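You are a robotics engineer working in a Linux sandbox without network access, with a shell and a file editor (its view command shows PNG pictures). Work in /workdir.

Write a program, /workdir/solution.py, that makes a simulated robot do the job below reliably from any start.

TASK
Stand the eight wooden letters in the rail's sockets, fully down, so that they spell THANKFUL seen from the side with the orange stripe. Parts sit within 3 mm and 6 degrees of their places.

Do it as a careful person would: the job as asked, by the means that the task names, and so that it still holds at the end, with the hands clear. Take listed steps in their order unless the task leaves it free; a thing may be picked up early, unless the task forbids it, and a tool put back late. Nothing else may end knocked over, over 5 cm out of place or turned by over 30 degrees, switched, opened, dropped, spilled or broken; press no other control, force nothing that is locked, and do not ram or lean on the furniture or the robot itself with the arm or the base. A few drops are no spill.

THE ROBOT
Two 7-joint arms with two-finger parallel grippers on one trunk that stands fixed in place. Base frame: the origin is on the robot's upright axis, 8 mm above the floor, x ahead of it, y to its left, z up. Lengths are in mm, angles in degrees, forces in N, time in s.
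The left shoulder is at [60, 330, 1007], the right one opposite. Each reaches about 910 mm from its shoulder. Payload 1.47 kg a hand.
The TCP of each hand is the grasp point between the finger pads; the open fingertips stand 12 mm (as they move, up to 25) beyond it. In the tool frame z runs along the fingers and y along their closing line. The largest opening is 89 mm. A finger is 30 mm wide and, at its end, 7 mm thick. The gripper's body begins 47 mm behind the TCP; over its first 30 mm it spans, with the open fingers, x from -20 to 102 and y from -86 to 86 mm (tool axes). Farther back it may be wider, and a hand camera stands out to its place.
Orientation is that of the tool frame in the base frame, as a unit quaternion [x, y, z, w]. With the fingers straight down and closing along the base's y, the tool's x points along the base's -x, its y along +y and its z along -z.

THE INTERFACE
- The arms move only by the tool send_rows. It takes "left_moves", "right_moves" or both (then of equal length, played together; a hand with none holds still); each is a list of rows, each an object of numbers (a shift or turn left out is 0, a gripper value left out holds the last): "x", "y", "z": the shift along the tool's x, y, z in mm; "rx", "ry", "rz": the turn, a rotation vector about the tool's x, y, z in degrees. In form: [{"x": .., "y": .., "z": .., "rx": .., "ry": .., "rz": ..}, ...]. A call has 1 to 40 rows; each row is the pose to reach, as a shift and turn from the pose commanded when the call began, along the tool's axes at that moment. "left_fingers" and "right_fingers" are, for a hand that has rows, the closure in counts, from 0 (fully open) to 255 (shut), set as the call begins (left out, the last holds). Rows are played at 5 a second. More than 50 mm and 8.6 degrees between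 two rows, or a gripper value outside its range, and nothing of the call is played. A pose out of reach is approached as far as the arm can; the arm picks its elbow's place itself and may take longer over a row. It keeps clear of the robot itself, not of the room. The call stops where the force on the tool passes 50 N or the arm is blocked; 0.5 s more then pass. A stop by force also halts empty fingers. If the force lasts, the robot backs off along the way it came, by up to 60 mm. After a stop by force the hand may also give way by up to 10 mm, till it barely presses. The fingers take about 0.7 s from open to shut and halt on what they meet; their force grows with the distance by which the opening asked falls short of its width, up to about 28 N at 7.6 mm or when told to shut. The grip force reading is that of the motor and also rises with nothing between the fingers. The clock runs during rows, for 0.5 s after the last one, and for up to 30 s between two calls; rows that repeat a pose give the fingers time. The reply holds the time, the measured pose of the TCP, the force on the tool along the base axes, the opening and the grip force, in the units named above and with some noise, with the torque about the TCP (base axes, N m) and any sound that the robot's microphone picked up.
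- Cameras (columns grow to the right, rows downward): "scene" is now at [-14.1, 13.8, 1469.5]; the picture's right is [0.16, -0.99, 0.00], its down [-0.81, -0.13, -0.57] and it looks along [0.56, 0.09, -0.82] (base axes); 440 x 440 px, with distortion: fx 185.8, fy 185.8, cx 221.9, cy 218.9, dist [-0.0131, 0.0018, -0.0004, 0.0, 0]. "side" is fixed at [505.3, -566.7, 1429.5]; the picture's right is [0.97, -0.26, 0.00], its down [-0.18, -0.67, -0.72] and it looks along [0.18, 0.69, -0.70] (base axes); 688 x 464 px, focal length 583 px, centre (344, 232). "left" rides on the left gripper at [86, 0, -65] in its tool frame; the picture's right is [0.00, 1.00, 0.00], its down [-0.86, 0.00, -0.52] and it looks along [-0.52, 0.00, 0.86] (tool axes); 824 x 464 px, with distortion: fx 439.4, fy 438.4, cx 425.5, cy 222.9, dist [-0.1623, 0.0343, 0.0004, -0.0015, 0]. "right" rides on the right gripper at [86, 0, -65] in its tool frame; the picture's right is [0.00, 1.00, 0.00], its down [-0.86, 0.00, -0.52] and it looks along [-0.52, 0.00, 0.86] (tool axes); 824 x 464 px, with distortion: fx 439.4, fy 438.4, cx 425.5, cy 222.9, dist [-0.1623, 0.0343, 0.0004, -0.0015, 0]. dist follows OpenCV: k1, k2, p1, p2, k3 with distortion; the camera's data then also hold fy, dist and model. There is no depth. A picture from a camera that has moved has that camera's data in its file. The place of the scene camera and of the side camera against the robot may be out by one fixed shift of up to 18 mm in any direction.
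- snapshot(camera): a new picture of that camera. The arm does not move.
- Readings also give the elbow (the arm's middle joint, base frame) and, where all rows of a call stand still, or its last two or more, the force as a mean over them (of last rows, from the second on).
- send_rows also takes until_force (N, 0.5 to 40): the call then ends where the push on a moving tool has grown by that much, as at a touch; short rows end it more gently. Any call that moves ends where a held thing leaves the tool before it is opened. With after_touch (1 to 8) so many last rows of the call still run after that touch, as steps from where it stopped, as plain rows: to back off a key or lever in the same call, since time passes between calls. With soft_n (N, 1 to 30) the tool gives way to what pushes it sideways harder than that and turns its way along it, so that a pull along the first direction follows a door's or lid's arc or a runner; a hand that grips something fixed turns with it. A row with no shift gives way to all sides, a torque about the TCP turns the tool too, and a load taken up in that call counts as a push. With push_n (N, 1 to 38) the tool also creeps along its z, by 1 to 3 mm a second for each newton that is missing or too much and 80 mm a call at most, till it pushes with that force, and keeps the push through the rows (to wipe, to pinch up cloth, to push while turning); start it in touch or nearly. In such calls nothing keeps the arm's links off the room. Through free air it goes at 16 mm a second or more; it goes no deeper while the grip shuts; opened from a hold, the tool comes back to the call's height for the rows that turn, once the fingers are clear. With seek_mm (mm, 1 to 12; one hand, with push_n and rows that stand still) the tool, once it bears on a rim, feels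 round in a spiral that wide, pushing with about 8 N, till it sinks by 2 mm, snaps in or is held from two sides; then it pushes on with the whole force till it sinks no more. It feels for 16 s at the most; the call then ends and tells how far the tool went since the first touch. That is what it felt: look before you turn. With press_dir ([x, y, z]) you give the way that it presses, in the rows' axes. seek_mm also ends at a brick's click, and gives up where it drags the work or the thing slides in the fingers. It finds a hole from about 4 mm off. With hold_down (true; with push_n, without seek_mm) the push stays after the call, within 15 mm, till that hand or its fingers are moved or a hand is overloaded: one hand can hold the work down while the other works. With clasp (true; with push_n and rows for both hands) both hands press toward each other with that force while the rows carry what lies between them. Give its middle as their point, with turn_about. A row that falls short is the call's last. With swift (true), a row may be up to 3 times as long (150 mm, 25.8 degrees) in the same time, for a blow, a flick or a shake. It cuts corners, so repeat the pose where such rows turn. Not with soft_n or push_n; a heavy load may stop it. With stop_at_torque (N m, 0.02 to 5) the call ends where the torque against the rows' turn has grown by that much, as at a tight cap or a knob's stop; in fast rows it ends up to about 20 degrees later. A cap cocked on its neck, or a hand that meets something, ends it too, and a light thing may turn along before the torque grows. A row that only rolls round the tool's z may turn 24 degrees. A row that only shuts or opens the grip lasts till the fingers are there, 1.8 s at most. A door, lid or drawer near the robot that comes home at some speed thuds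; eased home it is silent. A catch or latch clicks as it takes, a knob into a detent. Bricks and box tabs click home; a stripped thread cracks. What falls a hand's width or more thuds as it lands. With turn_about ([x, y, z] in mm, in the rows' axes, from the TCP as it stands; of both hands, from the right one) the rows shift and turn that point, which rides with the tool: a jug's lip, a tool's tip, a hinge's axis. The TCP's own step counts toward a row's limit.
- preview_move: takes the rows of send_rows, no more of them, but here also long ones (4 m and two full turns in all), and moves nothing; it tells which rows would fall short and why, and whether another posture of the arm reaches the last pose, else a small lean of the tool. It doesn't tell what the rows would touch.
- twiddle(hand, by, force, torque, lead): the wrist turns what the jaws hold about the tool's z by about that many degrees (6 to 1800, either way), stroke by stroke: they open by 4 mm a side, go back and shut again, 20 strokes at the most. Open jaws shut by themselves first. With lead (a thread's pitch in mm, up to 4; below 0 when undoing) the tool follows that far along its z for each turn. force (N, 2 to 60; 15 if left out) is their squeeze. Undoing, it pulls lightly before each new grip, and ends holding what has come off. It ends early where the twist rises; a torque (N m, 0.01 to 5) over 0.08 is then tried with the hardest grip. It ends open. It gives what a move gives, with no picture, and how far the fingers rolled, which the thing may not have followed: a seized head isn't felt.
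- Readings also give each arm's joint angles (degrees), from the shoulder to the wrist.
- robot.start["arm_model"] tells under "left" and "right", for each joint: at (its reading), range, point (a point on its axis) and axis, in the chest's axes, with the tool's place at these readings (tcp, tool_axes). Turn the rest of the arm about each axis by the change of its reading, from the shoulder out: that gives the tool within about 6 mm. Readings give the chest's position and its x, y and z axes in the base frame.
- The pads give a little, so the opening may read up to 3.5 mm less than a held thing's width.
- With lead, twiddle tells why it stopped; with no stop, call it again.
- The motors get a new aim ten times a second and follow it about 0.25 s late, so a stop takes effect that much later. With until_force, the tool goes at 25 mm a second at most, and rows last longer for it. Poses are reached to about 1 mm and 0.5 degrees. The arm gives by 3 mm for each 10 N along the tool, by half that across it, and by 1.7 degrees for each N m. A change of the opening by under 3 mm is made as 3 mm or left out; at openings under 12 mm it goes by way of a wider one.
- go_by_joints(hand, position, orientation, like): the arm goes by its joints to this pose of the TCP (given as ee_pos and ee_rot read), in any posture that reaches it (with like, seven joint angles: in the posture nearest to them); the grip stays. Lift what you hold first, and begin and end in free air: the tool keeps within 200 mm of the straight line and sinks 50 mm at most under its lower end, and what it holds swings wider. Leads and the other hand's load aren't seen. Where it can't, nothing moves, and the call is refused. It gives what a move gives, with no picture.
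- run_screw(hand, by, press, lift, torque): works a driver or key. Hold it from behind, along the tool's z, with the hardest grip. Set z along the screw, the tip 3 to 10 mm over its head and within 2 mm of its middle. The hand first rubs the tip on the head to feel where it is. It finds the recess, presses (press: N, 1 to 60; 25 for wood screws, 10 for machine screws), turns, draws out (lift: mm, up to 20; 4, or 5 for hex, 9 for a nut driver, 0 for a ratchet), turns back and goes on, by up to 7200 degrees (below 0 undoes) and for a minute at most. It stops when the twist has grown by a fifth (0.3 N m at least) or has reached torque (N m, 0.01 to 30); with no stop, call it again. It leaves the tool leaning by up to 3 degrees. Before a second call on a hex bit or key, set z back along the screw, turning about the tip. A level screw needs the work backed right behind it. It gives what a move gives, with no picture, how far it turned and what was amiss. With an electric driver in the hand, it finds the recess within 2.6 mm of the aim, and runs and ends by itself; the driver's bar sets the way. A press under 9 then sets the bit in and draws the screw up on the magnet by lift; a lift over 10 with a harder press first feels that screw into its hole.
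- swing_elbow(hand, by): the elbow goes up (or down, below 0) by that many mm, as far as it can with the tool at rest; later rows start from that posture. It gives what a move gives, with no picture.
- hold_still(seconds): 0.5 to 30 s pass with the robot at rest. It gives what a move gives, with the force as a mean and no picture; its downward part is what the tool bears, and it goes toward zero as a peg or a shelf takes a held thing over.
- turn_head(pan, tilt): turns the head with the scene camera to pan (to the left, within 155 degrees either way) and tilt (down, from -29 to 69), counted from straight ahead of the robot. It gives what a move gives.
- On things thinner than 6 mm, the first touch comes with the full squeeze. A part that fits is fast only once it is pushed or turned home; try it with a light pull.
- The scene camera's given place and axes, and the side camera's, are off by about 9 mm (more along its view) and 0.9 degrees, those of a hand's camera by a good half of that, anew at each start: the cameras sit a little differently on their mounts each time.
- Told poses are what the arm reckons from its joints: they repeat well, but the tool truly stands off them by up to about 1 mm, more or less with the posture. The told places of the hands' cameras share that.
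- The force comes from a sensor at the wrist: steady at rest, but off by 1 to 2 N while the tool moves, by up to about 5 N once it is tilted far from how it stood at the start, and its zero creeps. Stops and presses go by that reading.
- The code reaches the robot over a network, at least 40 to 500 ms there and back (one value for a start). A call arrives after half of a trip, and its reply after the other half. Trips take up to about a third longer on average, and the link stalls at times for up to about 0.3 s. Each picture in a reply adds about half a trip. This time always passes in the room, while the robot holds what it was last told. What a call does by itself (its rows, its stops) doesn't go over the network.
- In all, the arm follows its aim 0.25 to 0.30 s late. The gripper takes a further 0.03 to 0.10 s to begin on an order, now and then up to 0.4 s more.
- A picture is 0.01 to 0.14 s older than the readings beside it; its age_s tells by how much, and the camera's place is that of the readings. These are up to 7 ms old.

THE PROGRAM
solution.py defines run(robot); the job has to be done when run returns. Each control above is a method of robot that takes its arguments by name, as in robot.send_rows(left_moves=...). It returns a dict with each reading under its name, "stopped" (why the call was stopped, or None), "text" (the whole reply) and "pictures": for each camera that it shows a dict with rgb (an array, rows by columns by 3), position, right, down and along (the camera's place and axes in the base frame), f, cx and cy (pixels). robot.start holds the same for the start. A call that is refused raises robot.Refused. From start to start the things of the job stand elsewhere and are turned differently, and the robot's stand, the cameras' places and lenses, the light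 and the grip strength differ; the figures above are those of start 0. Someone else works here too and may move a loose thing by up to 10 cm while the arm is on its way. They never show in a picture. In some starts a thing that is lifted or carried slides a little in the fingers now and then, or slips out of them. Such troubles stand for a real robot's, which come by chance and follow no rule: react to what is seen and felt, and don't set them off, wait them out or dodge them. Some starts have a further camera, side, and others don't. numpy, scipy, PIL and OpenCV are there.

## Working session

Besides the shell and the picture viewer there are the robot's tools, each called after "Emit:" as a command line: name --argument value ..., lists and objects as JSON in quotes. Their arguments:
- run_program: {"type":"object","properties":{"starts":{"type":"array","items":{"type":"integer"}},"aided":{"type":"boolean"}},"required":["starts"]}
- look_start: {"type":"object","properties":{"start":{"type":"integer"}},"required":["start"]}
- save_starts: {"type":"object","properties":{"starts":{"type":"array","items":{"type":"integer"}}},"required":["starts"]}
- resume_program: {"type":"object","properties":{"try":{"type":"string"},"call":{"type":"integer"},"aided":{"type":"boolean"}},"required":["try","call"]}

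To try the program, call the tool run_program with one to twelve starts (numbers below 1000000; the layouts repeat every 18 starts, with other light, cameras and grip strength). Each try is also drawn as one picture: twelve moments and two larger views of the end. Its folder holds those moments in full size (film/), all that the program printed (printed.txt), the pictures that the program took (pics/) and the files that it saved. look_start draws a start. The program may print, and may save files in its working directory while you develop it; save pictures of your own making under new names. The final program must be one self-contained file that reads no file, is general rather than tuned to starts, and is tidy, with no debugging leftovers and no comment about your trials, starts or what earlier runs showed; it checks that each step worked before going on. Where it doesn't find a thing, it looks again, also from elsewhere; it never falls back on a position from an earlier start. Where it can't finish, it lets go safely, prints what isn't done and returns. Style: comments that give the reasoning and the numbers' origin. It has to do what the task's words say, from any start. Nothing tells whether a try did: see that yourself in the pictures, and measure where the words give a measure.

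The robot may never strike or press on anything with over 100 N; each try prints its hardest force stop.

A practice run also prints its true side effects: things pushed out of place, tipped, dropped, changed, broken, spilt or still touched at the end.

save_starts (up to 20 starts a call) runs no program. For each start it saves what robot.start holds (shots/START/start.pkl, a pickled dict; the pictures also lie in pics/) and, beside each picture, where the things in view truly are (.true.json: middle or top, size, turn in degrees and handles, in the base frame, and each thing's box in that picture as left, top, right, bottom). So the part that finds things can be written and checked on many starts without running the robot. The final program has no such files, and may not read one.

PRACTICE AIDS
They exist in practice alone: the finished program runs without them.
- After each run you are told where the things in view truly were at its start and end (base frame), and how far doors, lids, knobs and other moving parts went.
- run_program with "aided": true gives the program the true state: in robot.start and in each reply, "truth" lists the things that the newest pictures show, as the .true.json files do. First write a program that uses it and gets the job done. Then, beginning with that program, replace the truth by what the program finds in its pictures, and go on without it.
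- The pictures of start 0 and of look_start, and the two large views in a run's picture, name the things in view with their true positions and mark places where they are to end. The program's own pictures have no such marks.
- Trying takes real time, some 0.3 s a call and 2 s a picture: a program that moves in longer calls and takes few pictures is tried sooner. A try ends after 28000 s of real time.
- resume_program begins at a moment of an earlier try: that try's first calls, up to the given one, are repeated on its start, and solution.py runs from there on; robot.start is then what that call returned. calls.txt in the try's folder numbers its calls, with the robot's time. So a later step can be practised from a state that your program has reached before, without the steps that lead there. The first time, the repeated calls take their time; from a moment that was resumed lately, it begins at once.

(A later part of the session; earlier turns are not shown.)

View /workdir/v/a.png

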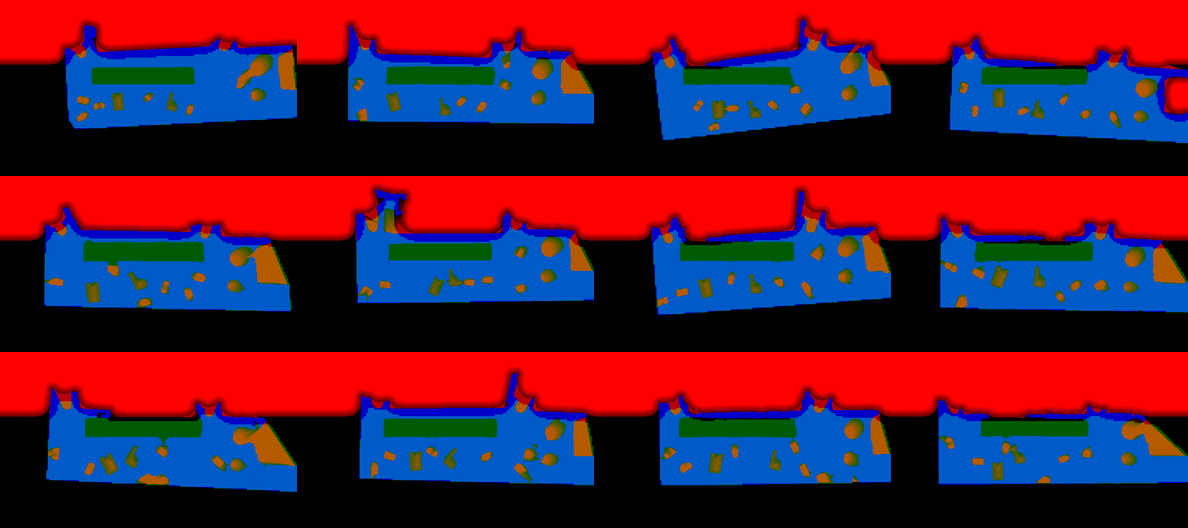

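```bash
cd /workdir && ls && cat build.sh && cat src/10_shapes.py
```

```text
build.sh
cols.pkl
dev
mont.py
pics
runs
shots
sol.py
solution.py
src
start0
t1.py
t2.py
t3.py
tr.py
v
#!/bin/bash
cd /workdir; cat src/[0-9]*.py > sol.py
import itertools

import cv2
import numpy as np
from scipy import ndimage
from scipy.spatial.transform import Rotation

WORD = "THANKFUL"
HANDS = ("left", "right")
SIDE = {"left": 1, "right": -1}
X, Y, Z = np.eye(3)


# ---------------------------------------------------------------- geometry

def pose(R=None, p=None):
    T = np.eye(4)
    if R is not None:
        T[:3, :3] = R
    if p is not None:
        T[:3, 3] = p
    return T


def shift(p):
    return pose(p=p)


def turn(rotvec):
    """Rotation matrix of a rotation vector in degrees."""
    return cv2.Rodrigues(np.radians(np.asarray(rotvec, float)))[0]


def rotvec(R):
    return np.degrees(Rotation.from_matrix(R[:3, :3]).as_rotvec())


def inverse(T):
    return pose(T[:3, :3].T, -T[:3, :3].T @ T[:3, 3])


def apply(T, points):
    return np.asarray(points, float) @ T[:3, :3].T + T[:3, 3]


def norm(v):
    return np.linalg.norm(v, axis=-1)


def unit(v):
    return v / np.maximum(norm(v), 1e-9)[..., None]


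def twisted(T, step, pivot):
    """T shifted by step[:3] and turned by step[3:] about the pivot, all in base axes."""
    R = turn(step[3:])
    return pose(R, pivot - R @ pivot + step[:3]) @ T


def apart(A, B, point=(0, 0, 0)):
    """Distance (at a point of theirs) and angle between two poses."""
    return norm(apply(A, point) - apply(B, point)), norm(rotvec(inverse(A) @ B))


def lattice(low, high, step):
    """Points that fill a box, its faces included."""
    axes = [np.linspace(a, b, int(np.ceil(abs(b - a) / step)) + 1) for a, b in zip(low, high)]
    return np.stack(np.meshgrid(*axes, indexing="ij"), -1).reshape(-1, len(axes))


# ---------------------------------------------------------------- the kit's shapes
# Proportions read off rectified close-up pictures, in mm for a rail 400 mm long. The
# kit's true size is one common factor, which is measured anew in every run.
# A letter's frame: origin in the middle of its sole, x to the reader's right, y away from
# the reader, z up. The rail's frame is alike, so its stripe lies toward -y.

WIDTH, THICK, HEIGHT, FOOT, BEVEL = 38.0, 18.0, 64.0, 14.0, 1.0
MIDDLE = np.array([0, 0, HEIGHT / 2])
RAIL = np.array([400.0, 54.0, 28.0])
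SOCKET = np.array([38.85, 18.8, 14.0])
PITCH = 47.03
SOCKET_X = (np.arange(len(WORD)) - 3.5) * PITCH
STRIPE = (-196.4, -26.15, 196.4, -19.8)


def rectangle(x0, y0, x1, y1):
    return [(x0, y0), (x1, y0), (x1, y1), (x0, y1)]


def mirrored(right_half):
    return right_half + [(-x, z) for x, z in reversed(right_half)]


def arc(radius, angles):
    return [(radius * np.cos(a), 31 + radius * np.sin(a)) for a in np.radians(angles)]


# Outlines in (x, z), with the wood to the left of the way round.
GLYPHS = {
    "T": [mirrored([(5.5, 14), (5.5, 54), (19, 54), (19, 64)])],
    "H": [mirrored([(9, 34), (9, 14), (19, 14), (19, 64), (9, 64), (9, 44)])],
    "A": [mirrored([(6, 24), (8.3, 14), (19, 14), (5.7, 64)]), [(-3.8, 33), (0, 49.7), (3.8, 33)]],
    "N": [[(-19, 14), (-9, 14), (-9, 45.4), (8.8, 14), (19, 14), (19, 64), (9, 64), (9, 32.6),
           (-8.8, 64), (-19, 64)]],
    "K": [[(-19, 14), (-9, 14), (-9, 34), (6, 14), (18.8, 14), (-0.3, 40.4), (18.7, 64),
           (6.3, 64), (-9, 45.3), (-9, 64), (-19, 64)]],
    "F": [[(-19, 14), (-9, 14), (-9, 34), (11, 34), (11, 44), (-9, 44), (-9, 54), (19, 54),
           (19, 64), (-19, 64)]],
    "U": [mirrored(arc(19, [-63.5, -45, -30, -15, 0]) + [(19, 64), (9, 64)]
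                   + arc(9, [0, -26, -52, -77]))],
    "L": [[(-19, 14), (19, 14), (19, 24), (-9, 24), (-9, 64), (-19, 64)]],
}
SYMMETRIC = "THAU"      # these read the same from behind


class Shape:
    """Points along a solid's edges, each with its tangent and its two faces' normals."""

    def set_edges(self, edges, spacing):
        rows = []
        for a, b, first, second in edges:
            a, b = np.array(a, float), np.array(b, float)
            count = max(1, round(norm(b - a) / spacing))
            margin = min(1.0 / norm(b - a), 0.3)        # corners are rounded by blur
            for t in margin + (1 - 2 * margin) * (np.arange(count) + 0.5) / count:
                rows.append([a + t * (b - a), unit(b - a), first, second])
        rows = np.array(rows, float)
        self.points, self.tangents, self.normals = rows[:, 0], rows[:, 1], rows[:, 2:]

    def hides(self, points, eye):
        """Which of the points this solid hides from the eye (both in its own frame)."""
        ray = eye - points
        ray = np.where(np.abs(ray) < 1e-6, 1e-6, ray)
        a, b = (self.low - points) / ray, (self.high - points) / ray
        enter = np.maximum(np.minimum(a, b).max(1), 0)
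        leave = np.minimum(np.maximum(a, b).min(1), 1)
        hidden = enter < leave
        t = np.linspace(enter[hidden], leave[hidden], 16, axis=1)[:, 1:-1, None]
        hidden[hidden] = self.contains(points[hidden, None] + t * ray[hidden, None]).any(1)
        return hidden


def sides(outline):
    """Each side of a plane outline: its two ends and its outward normal."""
    for a, b in zip(outline, outline[1:] + outline[:1]):
        yield a, b, unit(np.array([b[1] - a[1], a[0] - b[0]], float))


def block_edges(half_x, half_y, bottom, top):
    walls = list(sides(rectangle(-half_x, -half_y, half_x, half_y)))
    for (a, b, n), (_, _, following) in zip(walls, walls[1:] + walls[:1]):
        yield (*a, bottom), (*b, bottom), (*n, 0), -Z
        yield (*a, top), (*b, top), (*n, 0), Z
        yield (*b, bottom), (*b, top), (*n, 0), (*following, 0)


class LetterShape(Shape):
    low = np.array([-WIDTH / 2, -THICK / 2, 0])
    high = np.array([WIDTH / 2, THICK / 2, HEIGHT])

    def __init__(self, outlines):
        edges = list(block_edges(WIDTH / 2, THICK / 2, BEVEL, FOOT))
        paint = []
        for outline in outlines:
            walls = list(sides(outline))
            for (a, b, n), (_, c, m) in zip(walls, walls[1:] + walls[:1]):
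                normal = (n[0], 0, n[1])
                if a[1] == b[1] == FOOT:        # glued to the foot, whose top takes its part
                    normal = Z
                else:
                    edges += [((a[0], y, a[1]), (b[0], y, b[1]), normal, np.sign(y) * Y)
                              for y in (-THICK / 2, THICK / 2)]
                    count = max(1, round(norm(np.subtract(a, b)) / 5))
                    paint += [((x, y, z), normal) for y in (-5, 0, 5)
                              for x, z in np.linspace(a, b, 2 * count + 1)[1::2]]
                if n @ m < 0.85:                # a gentler bend shows no edge
                    following = Z if b[1] == c[1] == FOOT else (m[0], 0, m[1])
                    edges.append(((b[0], -THICK / 2, b[1]), (b[0], THICK / 2, b[1]),
                                  normal, following))
        self.set_edges(edges, 2.5)
        # The face as a bitmap of 4 cells a mm.
        self.face = np.zeros((int(4 * HEIGHT) + 1, int(4 * WIDTH) + 1), np.uint8)
        cv2.fillPoly(self.face, [np.int32(np.round(4 * np.add(o, (WIDTH / 2, 0))))
                                 for o in outlines], 1)
        core = ndimage.distance_transform_edt(np.pad(self.face, 1))[1:-1, 1:-1] > 8
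        paint += [((4 * i + 3 - WIDTH / 2, y, 4 * k + 1), np.sign(y) * Y)
                  for k, i in np.argwhere(core[4::16, 12::16]) for y in (-THICK / 2, THICK / 2)]
        self.face[:int(4 * FOOT)] = 1
        wood = [((x, y, z), (*n, 0)) for z in (4, 10)
                for a, b, n in sides(rectangle(*self.low[:2], *self.high[:2]))
                for x, y in np.linspace(a, b, 9)[1::2]]
        wood += [((x, y, 0), -Z) for x, y in lattice((-14, -4), (14, 4), 10)]
        # Spots (place, normal) on the painted and on the bare faces.
        self.paint, self.wood = np.array(paint, float), np.array(wood, float)

    def contains(self, points):
        cells = np.clip(np.round(4 * (points - self.low)), 0, 4 * (self.high - self.low)).astype(int)
        within = ((points >= self.low) & (points <= self.high)).all(-1)
        return within & (self.face[cells[..., 2], cells[..., 0]] > 0)


class RailShape(Shape):
    low, high = RAIL * (-0.5, -0.5, 0), RAIL * (0.5, 0.5, 1)

    def __init__(self):
        edges = [e for e in block_edges(RAIL[0] / 2, RAIL[1] / 2, 0, RAIL[2])
                 # The top edge beside the stripe blurs into the stripe's own.
                 if not (e[0][1] == e[1][1] < 0 and e[0][2] == RAIL[2])]
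        for x in SOCKET_X:
            mouth = rectangle(x - SOCKET[0] / 2, -SOCKET[1] / 2, x + SOCKET[0] / 2, SOCKET[1] / 2)
            edges += [((*a, RAIL[2]), (*b, RAIL[2]), Z, Z) for a, b, _ in sides(mouth)]
        edges += [((*a, RAIL[2]), (*b, RAIL[2]), Z, Z) for a, b, _ in sides(rectangle(*STRIPE))]
        self.set_edges(edges, 4.0)

    def contains(self, points):
        x, y, z = np.moveaxis(points, -1, 0)
        hollow = ((np.abs(x[..., None] - SOCKET_X).min(-1) < SOCKET[0] / 2)
                  & (np.abs(y) < SOCKET[1] / 2) & (z > RAIL[2] - SOCKET[2]))
        return ((points >= self.low) & (points <= self.high)).all(-1) & ~hollow


SHAPES = {name: LetterShape(outlines) for name, outlines in GLYPHS.items()}
SHAPES["rail"] = RailShape()


class Body:
    """A shape at a pose and a size."""

    def __init__(self, name, T, scale):
        self.name, self.shape, self.T, self.scale = name, SHAPES[name], T, scale

    def at(self, T):
        return Body(self.name, T, self.scale)

    def to_base(self, points):
        return apply(self.T, self.scale * np.asarray(points, float))

    def to_own(self, points):
        return apply(inverse(self.T), points) / self.scale

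    @property
    def centre(self):
        return self.to_base((self.shape.low + self.shape.high) / 2)

    @property
    def corners(self):
        return self.to_base(list(itertools.product(*zip(self.shape.low, self.shape.high))))


# ---------------------------------------------------------------- the gripper's shape

FULL_OPENING = 88.8
CAMERA_PLACE = np.array([86.0, 0, -65])
CAMERA_AXIS = np.array([-0.517, 0, 0.856])


def tip_reach(opening):
    """How far the fingertips stand beyond the TCP: they swing on links 55 mm long, which
    gives the stated 12 mm when open and 25 mm at the most."""
    return np.sqrt(55.0 ** 2 - (opening / 2 - 9) ** 2) - 30


def finger_boxes(opening):
    """Pad, its backing and the knuckle of both fingers as boxes (low, high) in tool axes,
    as one hand's camera shows the other hand."""
    tip, inner = tip_reach(opening), opening / 2
    for half_x, depth, first, last in ((16, 7, 46, 0), (9.5, 13.5, 46, 8), (16, 21, 64, 39)):
        for y0, y1 in ((inner, inner + depth), (-inner - depth, -inner)):
            yield (-half_x, y0, tip - first), (half_x, y1, tip - last)
```

```bash
cd /workdir && cat src/20_vision.py
```

```text
# ---------------------------------------------------------------- pictures and edge fitting

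class Camera:
    """A hand's camera: where it is told to sit on the tool, and the correction to that."""

    def __init__(self, tool, picture):
        self.told = inverse(tool) @ told_camera_pose(picture)
        self.correction = np.eye(4)
        self.table_colour = np.full(3, 160.0)


def told_camera_pose(picture):
    axes = np.array([picture["right"], picture["down"], picture["along"]], float).T
    return pose(Rotation.from_matrix(axes).as_matrix(), picture["position"])


class View:
    """One picture of a hand's camera."""

    def __init__(self, picture, camera, opening):
        self.camera, self.told = camera, told_camera_pose(picture)
        self.tool = self.told @ inverse(camera.told)
        self.focal = np.array([picture["f"], picture.get("fy", picture["f"])])
        self.centre = np.array([picture["cx"], picture["cy"]])
        self.lens = np.array(picture.get("dist", np.zeros(5)), float)
        self.rgb = cv2.GaussianBlur(np.asarray(picture["rgb"], np.float32), (0, 0), 0.7)
        # Pixels that show the room: neither the picture's border nor the hand's own fingers.
        self.clear = np.pad(np.ones(np.subtract(self.rgb.shape[:2], 8), np.uint8), 4)
        for low, high in finger_boxes(opening):
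            corners = lattice(np.subtract(low, (1, 0.6, 1)), np.add(high, (1, 0.6, 1)), 12)
            pixels = self.project(apply(self.tool, corners))
            pixels = pixels[np.abs(pixels).max(1) < 5000]
            if len(pixels) > 2:
                cv2.fillConvexPoly(self.clear, cv2.convexHull(np.int32(pixels)), 0)

    @property
    def T(self):
        return self.told @ self.camera.correction

    @property
    def eye(self):
        return self.T[:3, 3]

    def project(self, points):
        local = apply(inverse(self.T), points)
        depth = np.maximum(local[..., 2], 1e-3)
        x, y = local[..., 0] / depth, local[..., 1] / depth
        k1, k2, p1, p2, k3 = self.lens
        r2 = x * x + y * y
        radial = 1 + r2 * (k1 + r2 * (k2 + r2 * k3))
        bent = np.stack([x * radial + 2 * p1 * x * y + p2 * (r2 + 2 * x * x),
                         y * radial + 2 * p2 * x * y + p1 * (r2 + 2 * y * y)], -1)
        # The lens model holds within the field of view only (60 degrees off the axis).
        return np.where(r2[..., None] < 3, bent * self.focal + self.centre, -9999.0)

    def sample(self, pixels, image=None):
        image = self.rgb if image is None else image
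        flat = np.asarray(pixels, np.float32).reshape(-1, 2)
        # remap takes maps of under 32767 columns, so fold the list into rows.
        folded = np.pad(flat, ((0, 256 - len(flat) % 256), (0, 0))).reshape(-1, 256, 2)
        values = cv2.remap(image, folded, None, cv2.INTER_LINEAR)
        channels = image.shape[2:]
        return values.reshape(-1, *channels)[:len(flat)].reshape(*pixels.shape[:-1], *channels)

    def shows(self, points, bodies=()):
        """Which points are in the picture and hidden by none of the bodies."""
        seen = self.sample(self.project(points), self.clear) > 0
        for body in bodies:
            seen[seen] = ~body.shape.hides(body.to_own(points[seen]), body.to_own(self.eye))
        return seen

    def visible_edges(self, body, others=()):
        """Indices of the body's edge points that should show here."""
        shape = body.shape
        sight = unit(body.to_own(self.eye) - shape.points)
        facing = np.einsum("nfk,nk->nf", shape.normals, sight)
        # A face seen at a grazing angle is a sliver; only its outer edge can be told.
        sliver = (facing.min(1) > 0) & (facing.min(1) < 0.07)
        end_on = np.abs((shape.tangents * sight).sum(1)) > 0.985
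        index = np.flatnonzero((facing.max(1) > 0) & ~sliver & ~end_on)
        lifted = shape.points[index] + 0.4 * shape.normals[index].sum(1)
        return index[self.shows(body.to_base(lifted), [body, *others])]

    def edge_pixels(self, body, index):
        """Where these edge points fall, their normals there, and pixels per mm along them."""
        points = body.shape.points[index]
        pixels = self.project(body.to_base(points))
        along = self.project(body.to_base(points + body.shape.tangents[index])) - pixels
        return pixels, unit(along[:, ::-1] * (1, -1)), norm(along)

    def visible_spots(self, body, spots, others=()):
        """Those spots on the body's faces that show here, and how squarely each is seen."""
        facing = (unit(body.to_own(self.eye) - spots[:, 0]) * spots[:, 1]).sum(1)
        spots, facing = spots[facing > 0.2], facing[facing > 0.2]
        points = body.to_base(spots[:, 0] + 0.4 * spots[:, 1])
        seen = self.shows(points, [body, *others])
        return points[seen], facing[seen]


class Matches:
    """For each visible edge point of a body, the colour step found nearest across the edge."""

    def __init__(self, view, body, radius, others=()):
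        self.view = view
        self.index = view.visible_edges(body, others)
        pixels, self.across, stretch = view.edge_pixels(body, self.index)
        offsets = np.arange(-radius - 1, radius + 1.1, 0.5)
        line = pixels[:, None] + offsets[:, None] * self.across[:, None]
        along = (self.across[:, ::-1] * (1, -1))[:, None]
        profile = sum(view.sample(line + k * along) for k in (-1.5, 0, 1.5)) / 3
        slope = norm(profile[:, 2:] - profile[:, :-2])
        before, here, after = slope[:, :-2], slope[:, 1:-1], slope[:, 2:]
        offsets = offsets[2:-2]
        peaks = np.sqrt(here) * ((here >= before) & (here > after))
        best = np.arange(len(pixels)), (peaks * np.exp(-(offsets / radius) ** 2)).argmax(1)
        bend = np.minimum(before[best] - 2 * here[best] + after[best], -1e-6)
        self.offset = offsets[best[1]] + np.clip((before - after)[best] / (4 * bend), -0.25, 0.25)
        self.found = pixels + self.offset[:, None] * self.across
        # Grain makes steps of up to 4 grey levels a pixel; from 12 on a step is surely real.
        self.strength = np.clip((peaks[best] ** 2 - 4) / 8, 0, 1)
        # Points that crowd together in the picture repeat each other.
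        self.weight = np.minimum(stretch / 1.5, 1)

    def agreement(self):
        """How much of the outline is found where it should be, and how much was looked for."""
        return (self.weight * self.strength * np.exp(-(self.offset / 1.6) ** 2)).sum(), self.weight.sum()

    def equations(self, body, pivot, tolerance):
        """Weighted residuals in pixels, and their slopes for a twist of the body about the
        pivot, for a twist of the camera on its mount, and for the body's size."""
        view, points = self.view, body.to_base(body.shape.points[self.index])
        pixels = view.project(points)
        residual = ((self.found - pixels) * self.across).sum(1)
        weight = np.sqrt(self.weight * self.strength) / (1 + (residual / tolerance) ** 2)
        slope = np.stack([((view.project(points + 0.1 * axis) - pixels) * self.across).sum(1)
                          for axis in (X, Y, Z)], 1) * 10 * weight[:, None]
        R = view.T[:3, :3]
        return (residual * weight,
                np.c_[slope, np.radians(np.cross(points - pivot, slope))],
                -np.c_[slope @ R, np.radians(np.cross(points - view.eye, slope)) @ R],
                (slope * (points - body.T[:3, 3])).sum(1) / body.scale)


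# How far a fit may move a body: spreads along x, y, z in mm, then about them in degrees.
ON_TABLE = (10, 10, 0.1, 0.01, 0.01, 10)
LEVEL = (10, 10, 1, 0.05, 0.05, 5)
ANYHOW = (5, 5, 5, 8, 8, 8)


def fit(body, views, spread, radii=(6, 4, 3, 2), others=(), frame=None):
    """Move the body till its edges lie on those in the pictures. The spread counts in the
    given frame, else in base axes at the body's centre."""
    frame = shift(body.centre) if frame is None else frame
    pivot, axes = frame[:3, 3], np.kron(np.eye(2), frame[:3, :3])
    stiffness = axes @ np.diag(1 / np.square(spread, dtype=float)) @ axes.T
    start, total = body.T, np.zeros(6)
    for radius in radii:
        matches = [Matches(view, body, radius, others) for view in views]
        for tolerance in (radius, radius * 0.7, radius * 0.5):
            A, b = stiffness.copy(), -stiffness @ total
            for match in matches:
                residual, slope, _, _ = match.equations(body, pivot + total[:3], tolerance)
                A += slope.T @ slope
                b += slope.T @ residual
            total += np.linalg.solve(A, b)
            body = body.at(twisted(start, total, pivot))
    return body


def edge_score(body, views, others=()):
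    """The share of the body's outline that the pictures bear out; little in view counts less."""
    found, sought = np.sum([Matches(v, body, 3, others).agreement() for v in views] + [(0, 8)], 0)
    return found / sought


# ---------------------------------------------------------------- finding the rail

def spot_rail(views, top, low, high, yaws, scales):
    """The rail's rough pose, by matching its look from above (orange stripe, brown top, dark
    sockets, on a bluish table) with the pictures laid flat at the height of its top."""
    cell, half = 3.0, 78
    margin = cell * half
    xs, ys = (np.arange(a - margin, b + margin + cell, cell) for a, b in zip(low, high))
    plane = np.stack(np.meshgrid(xs, ys, [top], indexing="ij"), -1)[:, :, 0]
    seen_warmth = np.zeros(plane.shape[:2], np.float32)
    for view in views:
        pixels = view.project(plane)
        rgb, seen = view.sample(pixels), np.float32(view.sample(pixels, view.clear))
        warmth = (rgb[..., 0] - rgb[..., 2]) * seen
        local = cv2.GaussianBlur(warmth, (0, 0), 4) / (cv2.GaussianBlur(seen, (0, 0), 4) + 1e-3)
        seen_warmth += np.clip(warmth - local, -40, 60) * seen
    offsets = lattice((-margin, -margin, 0), (margin, margin, 0), cell).reshape(2 * half + 1, -1, 3)
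    best = -np.inf, None
    for yaw, scale in itertools.product(yaws, scales):
        own = offsets @ turn(yaw * Z) / scale + (RAIL[2] - 1) * Z
        wood = SHAPES["rail"].contains(own)
        stripe = wood & (own[..., 1] < STRIPE[3])
        look = np.float32(1.0 * SHAPES["rail"].contains(own * (1, 1, 0)) + wood + 2.0 * stripe)
        look = cv2.GaussianBlur(look, (0, 0), 0.8) - cv2.GaussianBlur(look, (0, 0), 4)
        scores = cv2.matchTemplate(seen_warmth, look / np.linalg.norm(look), cv2.TM_CCORR)
        i, j = np.unravel_index(scores.argmax(), scores.shape)
        if scores[i, j] > best[0]:
            place = plane[i + half, j + half] - RAIL[2] * scale * Z
            best = scores[i, j], Body("rail", pose(turn(yaw * Z), place), scale)
    return best[1]


def heading_of(direction):
    return np.degrees(np.arctan2(direction[1], direction[0]))


def rail_in_view(view, rough):
    """The rail as one picture shows it, whatever the camera's error; None if it doesn't."""
    place, yaw = rough.T[:2, 3], heading_of(rough.T[:3, 0])
    rail = spot_rail([view], rough.to_base(RAIL[2] * Z)[2], place - 21, place + 21,
                     yaw + np.arange(-3, 3.1, 1.5), rough.scale * np.arange(0.91, 1.1, 0.03))
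    rail = fit(rail, [view], (10, 10, 15, 0.5, 0.7, 3), (8, 6, 4, 3, 2))
    return rail if edge_score(rail, [view]) > 0.45 else None


def calibrate(views, rough):
    """Fit the rail's pose, the kit's size and both cameras' mounts to all the pictures
    together. The arm's own travel between the pictures is the yardstick."""
    singles = [(view, rail_in_view(view, rough)) for view in views]
    matches = [Matches(view, single, 2) for view, single in singles if single]
    cameras = list(dict.fromkeys(view.camera for view in views))
    rail = rough
    # Unknowns: the rail (level on the table), its size, then each mount (stated to be off by
    # some 5 mm and half a degree). Each picture's pose also has the arm's own small error.
    spread = np.r_[50, 50, 50, 1e-3, 1e-3, 20, 0.2, np.tile([6, 6, 8, 0.7, 0.7, 0.7], len(cameras))]
    arm_error = np.diag(1 / np.square([0.15, 0.15, 0.15, 0.025, 0.025, 0.025]))
    for step, tolerance in enumerate((100, 100, 10, 4, 3, 2, 2, 2)):
        if step in (4, 6):
            matches = [Matches(view, rail, tolerance + 1) for view in views]
        A = np.diag(1 / spread ** 2)
        b = -A @ np.concatenate([np.zeros(7)] + [np.r_[c.correction[:3, 3], rotvec(c.correction)]
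                                                 for c in cameras])
        for match in matches:
            residual, by_pose, by_mount, by_size = match.equations(rail, rail.T[:3, 3], tolerance)
            slope = np.zeros((len(residual), len(spread)))
            first = 7 + 6 * cameras.index(match.view.camera)
            slope[:, :6], slope[:, 6], slope[:, first:first + 6] = by_pose, by_size, by_mount
            link = slope.T @ by_mount
            absorbed = link @ np.linalg.inv(by_mount.T @ by_mount + arm_error)
            A += slope.T @ slope - absorbed @ link.T
            b += slope.T @ residual - absorbed @ by_mount.T @ residual
        change = np.linalg.solve(A, b)
        rail = Body("rail", twisted(rail.T, change[:6], rail.T[:3, 3]), rail.scale + change[6])
        for camera, twist in zip(cameras, change[7:].reshape(-1, 6)):
            camera.correction = camera.correction @ pose(turn(twist[3:]), twist[:3])
    return rail
```

```bash
cd /workdir && cat src/30_letters.py src/40_desk.py
```

```text
# ---------------------------------------------------------------- finding the letters

# Mean and spread of (log red/green, log green/blue, log brightness), each against the table
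# in the same picture, which cancels the camera's exposure and colour cast.
COLOURS = {
    "T": ((0.70, 0.85, -0.55), (0.16, 0.35, 0.45)),
    "H": ((0.14, 0.25, 0.05), (0.06, 0.10, 0.40)),
    "A": ((-0.15, 0.66, -0.75), (0.10, 0.18, 0.50)),
    "N": ((1.13, 0.22, -0.90), (0.22, 0.25, 0.45)),
    "K": ((0.33, 1.30, -0.55), (0.10, 0.35, 0.45)),
    "F": ((0.12, 0.11, 0.15), (0.05, 0.07, 0.30)),
    "U": ((-0.57, 0.06, -0.75), (0.17, 0.12, 0.45)),
    "L": ((0.11, 0.06, -0.45), (0.04, 0.06, 0.40)),
    "wood": ((0.32, 0.20, -1.00), (0.12, 0.13, 0.50)),
    "table": ((-0.01, -0.01, -0.10), (0.04, 0.06, 0.35)),
}
GLYPH_MIDDLE = np.array([0, 0, (FOOT + HEIGHT) / 2])
# The faces that a letter can rest on: sole, back, front, either flank, head.
RESTS = [turn(v) for v in (0 * X, -90 * X, 90 * X, 90 * Y, -90 * Y, 180 * X)]
SURE = 0.5              # true poses score 0.55 to 0.85 in letter_score


class Palette:
    """How much each pixel of a view looks like each paint, like bare wood or like the table."""

    def __init__(self, view, table_points):
        samples = view.sample(view.project(table_points[view.shows(table_points)]))
        if len(samples) >= 30:
            # Whatever stands on the table is nearly always redder than it.
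            redness = (samples[:, 0] + 12) / (samples[:, 1] + 12)
            view.camera.table_colour = np.median(samples[redness <= np.quantile(redness, 0.8)], 0)
        light = np.log(cv2.GaussianBlur(view.rgb, (0, 0), 1) + 12) - np.log(view.camera.table_colour + 12)
        self.features = np.float32(light @ [[1, 0, 1 / 3], [-1, 1, 1 / 3], [0, -1, 1 / 3]])
        self.rivals = {name: self.density(name) for name in ("table", "wood")}
        self.maps = {}

    def density(self, name):
        mean, spread = np.float32(COLOURS[name])
        return (1 + np.square((self.features - mean) / spread).sum(-1) / 8) ** -5

    def __getitem__(self, name):
        if name not in self.maps:
            own = self.density(name)
            rivals = sum(density for other, density in self.rivals.items() if other != name)
            self.maps[name] = own / (own + 0.7 * rivals + 0.025)
        return self.maps[name]


def letter_score(letter, views, others=()):
    """0 to 1: edges where the letter's should be, and its paint and wood between them."""
    shares = []
    for name, spots in ((letter.name, letter.shape.paint), ("wood", letter.shape.wood)):
        values = [view.sample(view.project(view.visible_spots(letter, spots, others)[0]),
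                              view.palette[name]) for view in views]
        shares.append(min(1, np.concatenate(values + [[0.5] * 3]).mean() / 0.55))
    return edge_score(letter, views, others) * shares[0] * (0.5 + 0.5 * shares[1])


def paint_spots(name, views, desk, others):
    """Up to six places over the table where the views agree on this letter's paint."""
    space, points = desk.space, desk.space[desk.search_area]
    doubt, voters = 0.5, 0.01
    for view in views:
        pixels = view.project(points)
        seen = view.sample(pixels, view.clear)
        # Another thing may hide the paint, but bare table seen through a point rules it out.
        doubt += seen * (1 - view.sample(pixels, view.palette[name])
                         + 3 * view.sample(pixels, view.palette["table"]) ** 4)
        voters += 1.0 * seen
    for body in others:
        own = body.to_own(points)
        doubt[((own > body.shape.low - 3) & (own < body.shape.high + 3)).all(-1)] = np.inf
    votes = np.zeros(space.shape[:-1])
    votes[desk.search_area] = np.exp(-3 * doubt / voters)
    votes = ndimage.gaussian_filter(votes, (1.5, 1.5, 1), mode="constant")
    for _ in range(6):
        place = space[np.unravel_index(votes.argmax(), votes.shape)]
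        if votes.max() < 0.003:
            return
        yield place
        votes[norm(space - place) < 32] = 0


def best_views(views, place, others, count):
    """The nearest views that show most of what is around this place."""
    around = place + lattice((-25, -25, -8), (25, 25, 16), 25)
    worth = [view.shows(around, others).mean() ** 2 / norm(view.eye - place) for view in views]
    return [views[i] for i in np.argsort(worth)[::-1][:count] if worth[i] > 0]


def guesses(starts, shifts, views, others):
    """For each starting pose, the shift at which it covers most of its colours; best first."""
    place = starts[0].to_base(GLYPH_MIDDLE)
    slides = [(view.project(place + shifts) - view.project(place))[:, None] for view in views]
    rated = []
    for letter in starts:
        gain = np.zeros(len(shifts))
        for view, slide in zip(views, slides):
            for name, spots in ((letter.name, letter.shape.paint[::3]), ("wood", letter.shape.wood)):
                points, facing = view.visible_spots(letter, spots, others)
                gain += (view.sample(view.project(points) + slide, view.palette[name]) - 0.35) @ facing
        rated.append((gain.max(), letter.at(shift(shifts[gain.argmax()]) @ letter.T)))
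    return [letter for _, letter in sorted(rated, key=lambda pair: -pair[0])]


def resting(name, R, place, level, scale):
    """The letter turned by R, its painted part over the place, its lowest point at that level."""
    letter = Body(name, pose(R, place - R @ GLYPH_MIDDLE * scale), scale)
    return letter.at(shift((level - letter.corners[:, 2].min()) * Z) @ letter.T)


def letter_at(name, place, views, rail, others, leaning=False):
    """The best pose for this letter near a place, and its score. It is tried squarely at rest
    on the table or the rail, or else leaning in any way."""
    views = best_views(views, place, others, 4)
    others = [body for body in others if body is rail or norm(body.centre - place) < 150]
    yaws = np.arange(0, 180 if name in SYMMETRIC else 360, 15)
    if leaning:
        turns = Rotation.random(40 * len(yaws), random_state=0).as_matrix()
        starts = [Body(name, pose(R, place - R @ GLYPH_MIDDLE * rail.scale), rail.scale) for R in turns]
        shifts = lattice((-12, -12, -12), (12, 12, 12), 4)
    else:
        levels = [0] + [RAIL[2]] * bool((np.abs(rail.to_own(place)) < rail.shape.high + 25)[:2].all())
        rests = [(R, level) for R in RESTS for level in levels]
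        rests += [(np.eye(3), RAIL[2] - SOCKET[2])] * (len(levels) - 1)
        starts = [resting(name, turn(yaw * Z) @ R, place, rail.to_base(level * Z)[2], rail.scale)
                  for R, level in rests
                  for yaw in (yaws if abs(R[2, 2]) > 0.5 else np.arange(0, 360, 15))]
        shifts = lattice((-24, -24, 0), (24, 24, 0), 3)
    spread = ANYHOW if leaning else ON_TABLE
    fits = [fit(letter, views, spread, others=others)
            for letter in guesses(starts, shifts, views[:3], others)[:16 if leaning else 8]]
    # Look-alikes that the colours barely tell apart: the same letter turned about itself.
    best = max(fits, key=lambda letter: letter_score(letter, views, others))
    if name not in SYMMETRIC:
        fits = [best, fit(best.at(best.T @ pose(turn(180 * Z))), views, spread, others=others)]
    return max(((letter_score(letter, views, others), letter) for letter in fits),
               key=lambda pair: pair[0])


# ---------------------------------------------------------------- a map of the table

class Desk:
    """The table from above: where it is bare, and how high the other things on it reach.
    Its frame lies under the rail as first seen, with y pointing away from the robot."""
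    CELL = 2.0
    LOW, HIGH = np.array([-520.0, -360.0]), np.array([560.0, 280.0])

    def __init__(self, rail):
        self.T = rail.T @ pose(turn((0 if rail.T[0, 1] > 0 else 180) * Z))
        self.level = rail.T[2, 3]
        self.front = apply(self.T, lattice((-260, -170, 0), (300, -40, 0), 8))
        self.size = tuple(np.int32((self.HIGH - self.LOW) / self.CELL) + 1)
        self.local = lattice((*self.LOW, 0), (*self.HIGH, 0), self.CELL).reshape(*self.size, 3)
        self.points = apply(self.T, self.local)
        self.bare = np.zeros(self.size, bool)
        self.on_table = np.ones(self.size, bool)
        self.clutter = np.zeros(self.size, np.float32)
        self.space = self.points[::3, ::3, None] + np.arange(9, 80, 8)[:, None] * Z
        self.search_area = self.on_table[::3, ::3]

    def distance_to(self, mask):
        return cv2.distanceTransform(np.uint8(~mask), cv2.DIST_L2, 5) * self.CELL

    def opened(self, mask, radius):
        """The mask without its parts that are too narrow for a disc of this radius."""
        return self.distance_to(self.distance_to(~mask) > radius) <= radius

    def carve(self, views, rail):
        """Wherever a picture shows bare table, nothing stands along that line of sight."""
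        blue = {view: cv2.erode(np.uint8(view.palette["table"] > 0.8) * view.clear, np.ones((3, 3)))
                for view in views}
        votes = sum(1.0 * view.sample(view.project(self.points), blue[view]) for view in views)
        voters = sum(view.shows(self.points, [rail]) for view in views)
        labels, _ = ndimage.label(self.opened(votes > 0.34 * voters, 5))
        sizes = np.bincount(labels[labels > 0], minlength=2)
        self.bare = (labels > 0) & (sizes[labels] >= 0.2 * sizes.max())
        self.on_table = self.footprint(np.r_[self.points[self.bare], rail.corners])
        heights = np.arange(0, 61, 6)
        columns = self.points[self.on_table & ~self.bare][:, None] + heights[:, None] * Z
        empty = np.zeros(columns.shape[:-1], bool) | (heights == heights[-1])
        for view in views:
            ray = columns - view.eye
            behind = view.eye + ray * (self.level - view.eye[2]) / ray[..., 2:]
            empty |= (view.sample(view.project(columns), blue[view]) > 0) & self.read(self.bare, behind)
        top = np.zeros(self.size)
        top[self.on_table & ~self.bare] = heights[empty.argmax(-1)]
        # What is too broad for a letter or a spool is either the floor, or something that may
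        # be tall, like the boards that lean back behind the rail: take it as a steep slope.
        from_rail = self.distance_to(self.footprint(rail.corners))
        floor = (self.distance_to(~self.on_table) < 6) & (self.local[..., 1] < 45)
        unknown = ~(self.bare | floor) & (from_rail > 14)
        tall = self.opened(unknown, 50) & unknown
        slope = np.minimum(30 + 2 * self.distance_to(~tall), 300)
        self.clutter = np.float32(np.where(tall, slope, top * unknown))
        self.search_area = (self.on_table & (self.distance_to(tall) > 30) | (from_rail < 1))[::3, ::3]

    def cells(self, points):
        return (apply(inverse(self.T), points)[..., :2] - self.LOW) / self.CELL

    def footprint(self, points):
        hull = cv2.convexHull(np.int32(np.round(self.cells(points)[:, ::-1])))
        return cv2.fillConvexPoly(np.zeros(self.size, np.uint8), hull, 1) > 0

    def account_for(self, letter):
        """This much of the clutter is a letter, which is followed on its own."""
        near = self.distance_to(self.footprint(letter.corners)) < 14
        self.clutter[near] = 0
        self.bare |= near & self.on_table

    def read(self, grid, points):
        cells = np.clip(np.round(self.cells(points)).astype(int), 0, np.subtract(self.size, 1))
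        return grid[cells[..., 0], cells[..., 1]]
```

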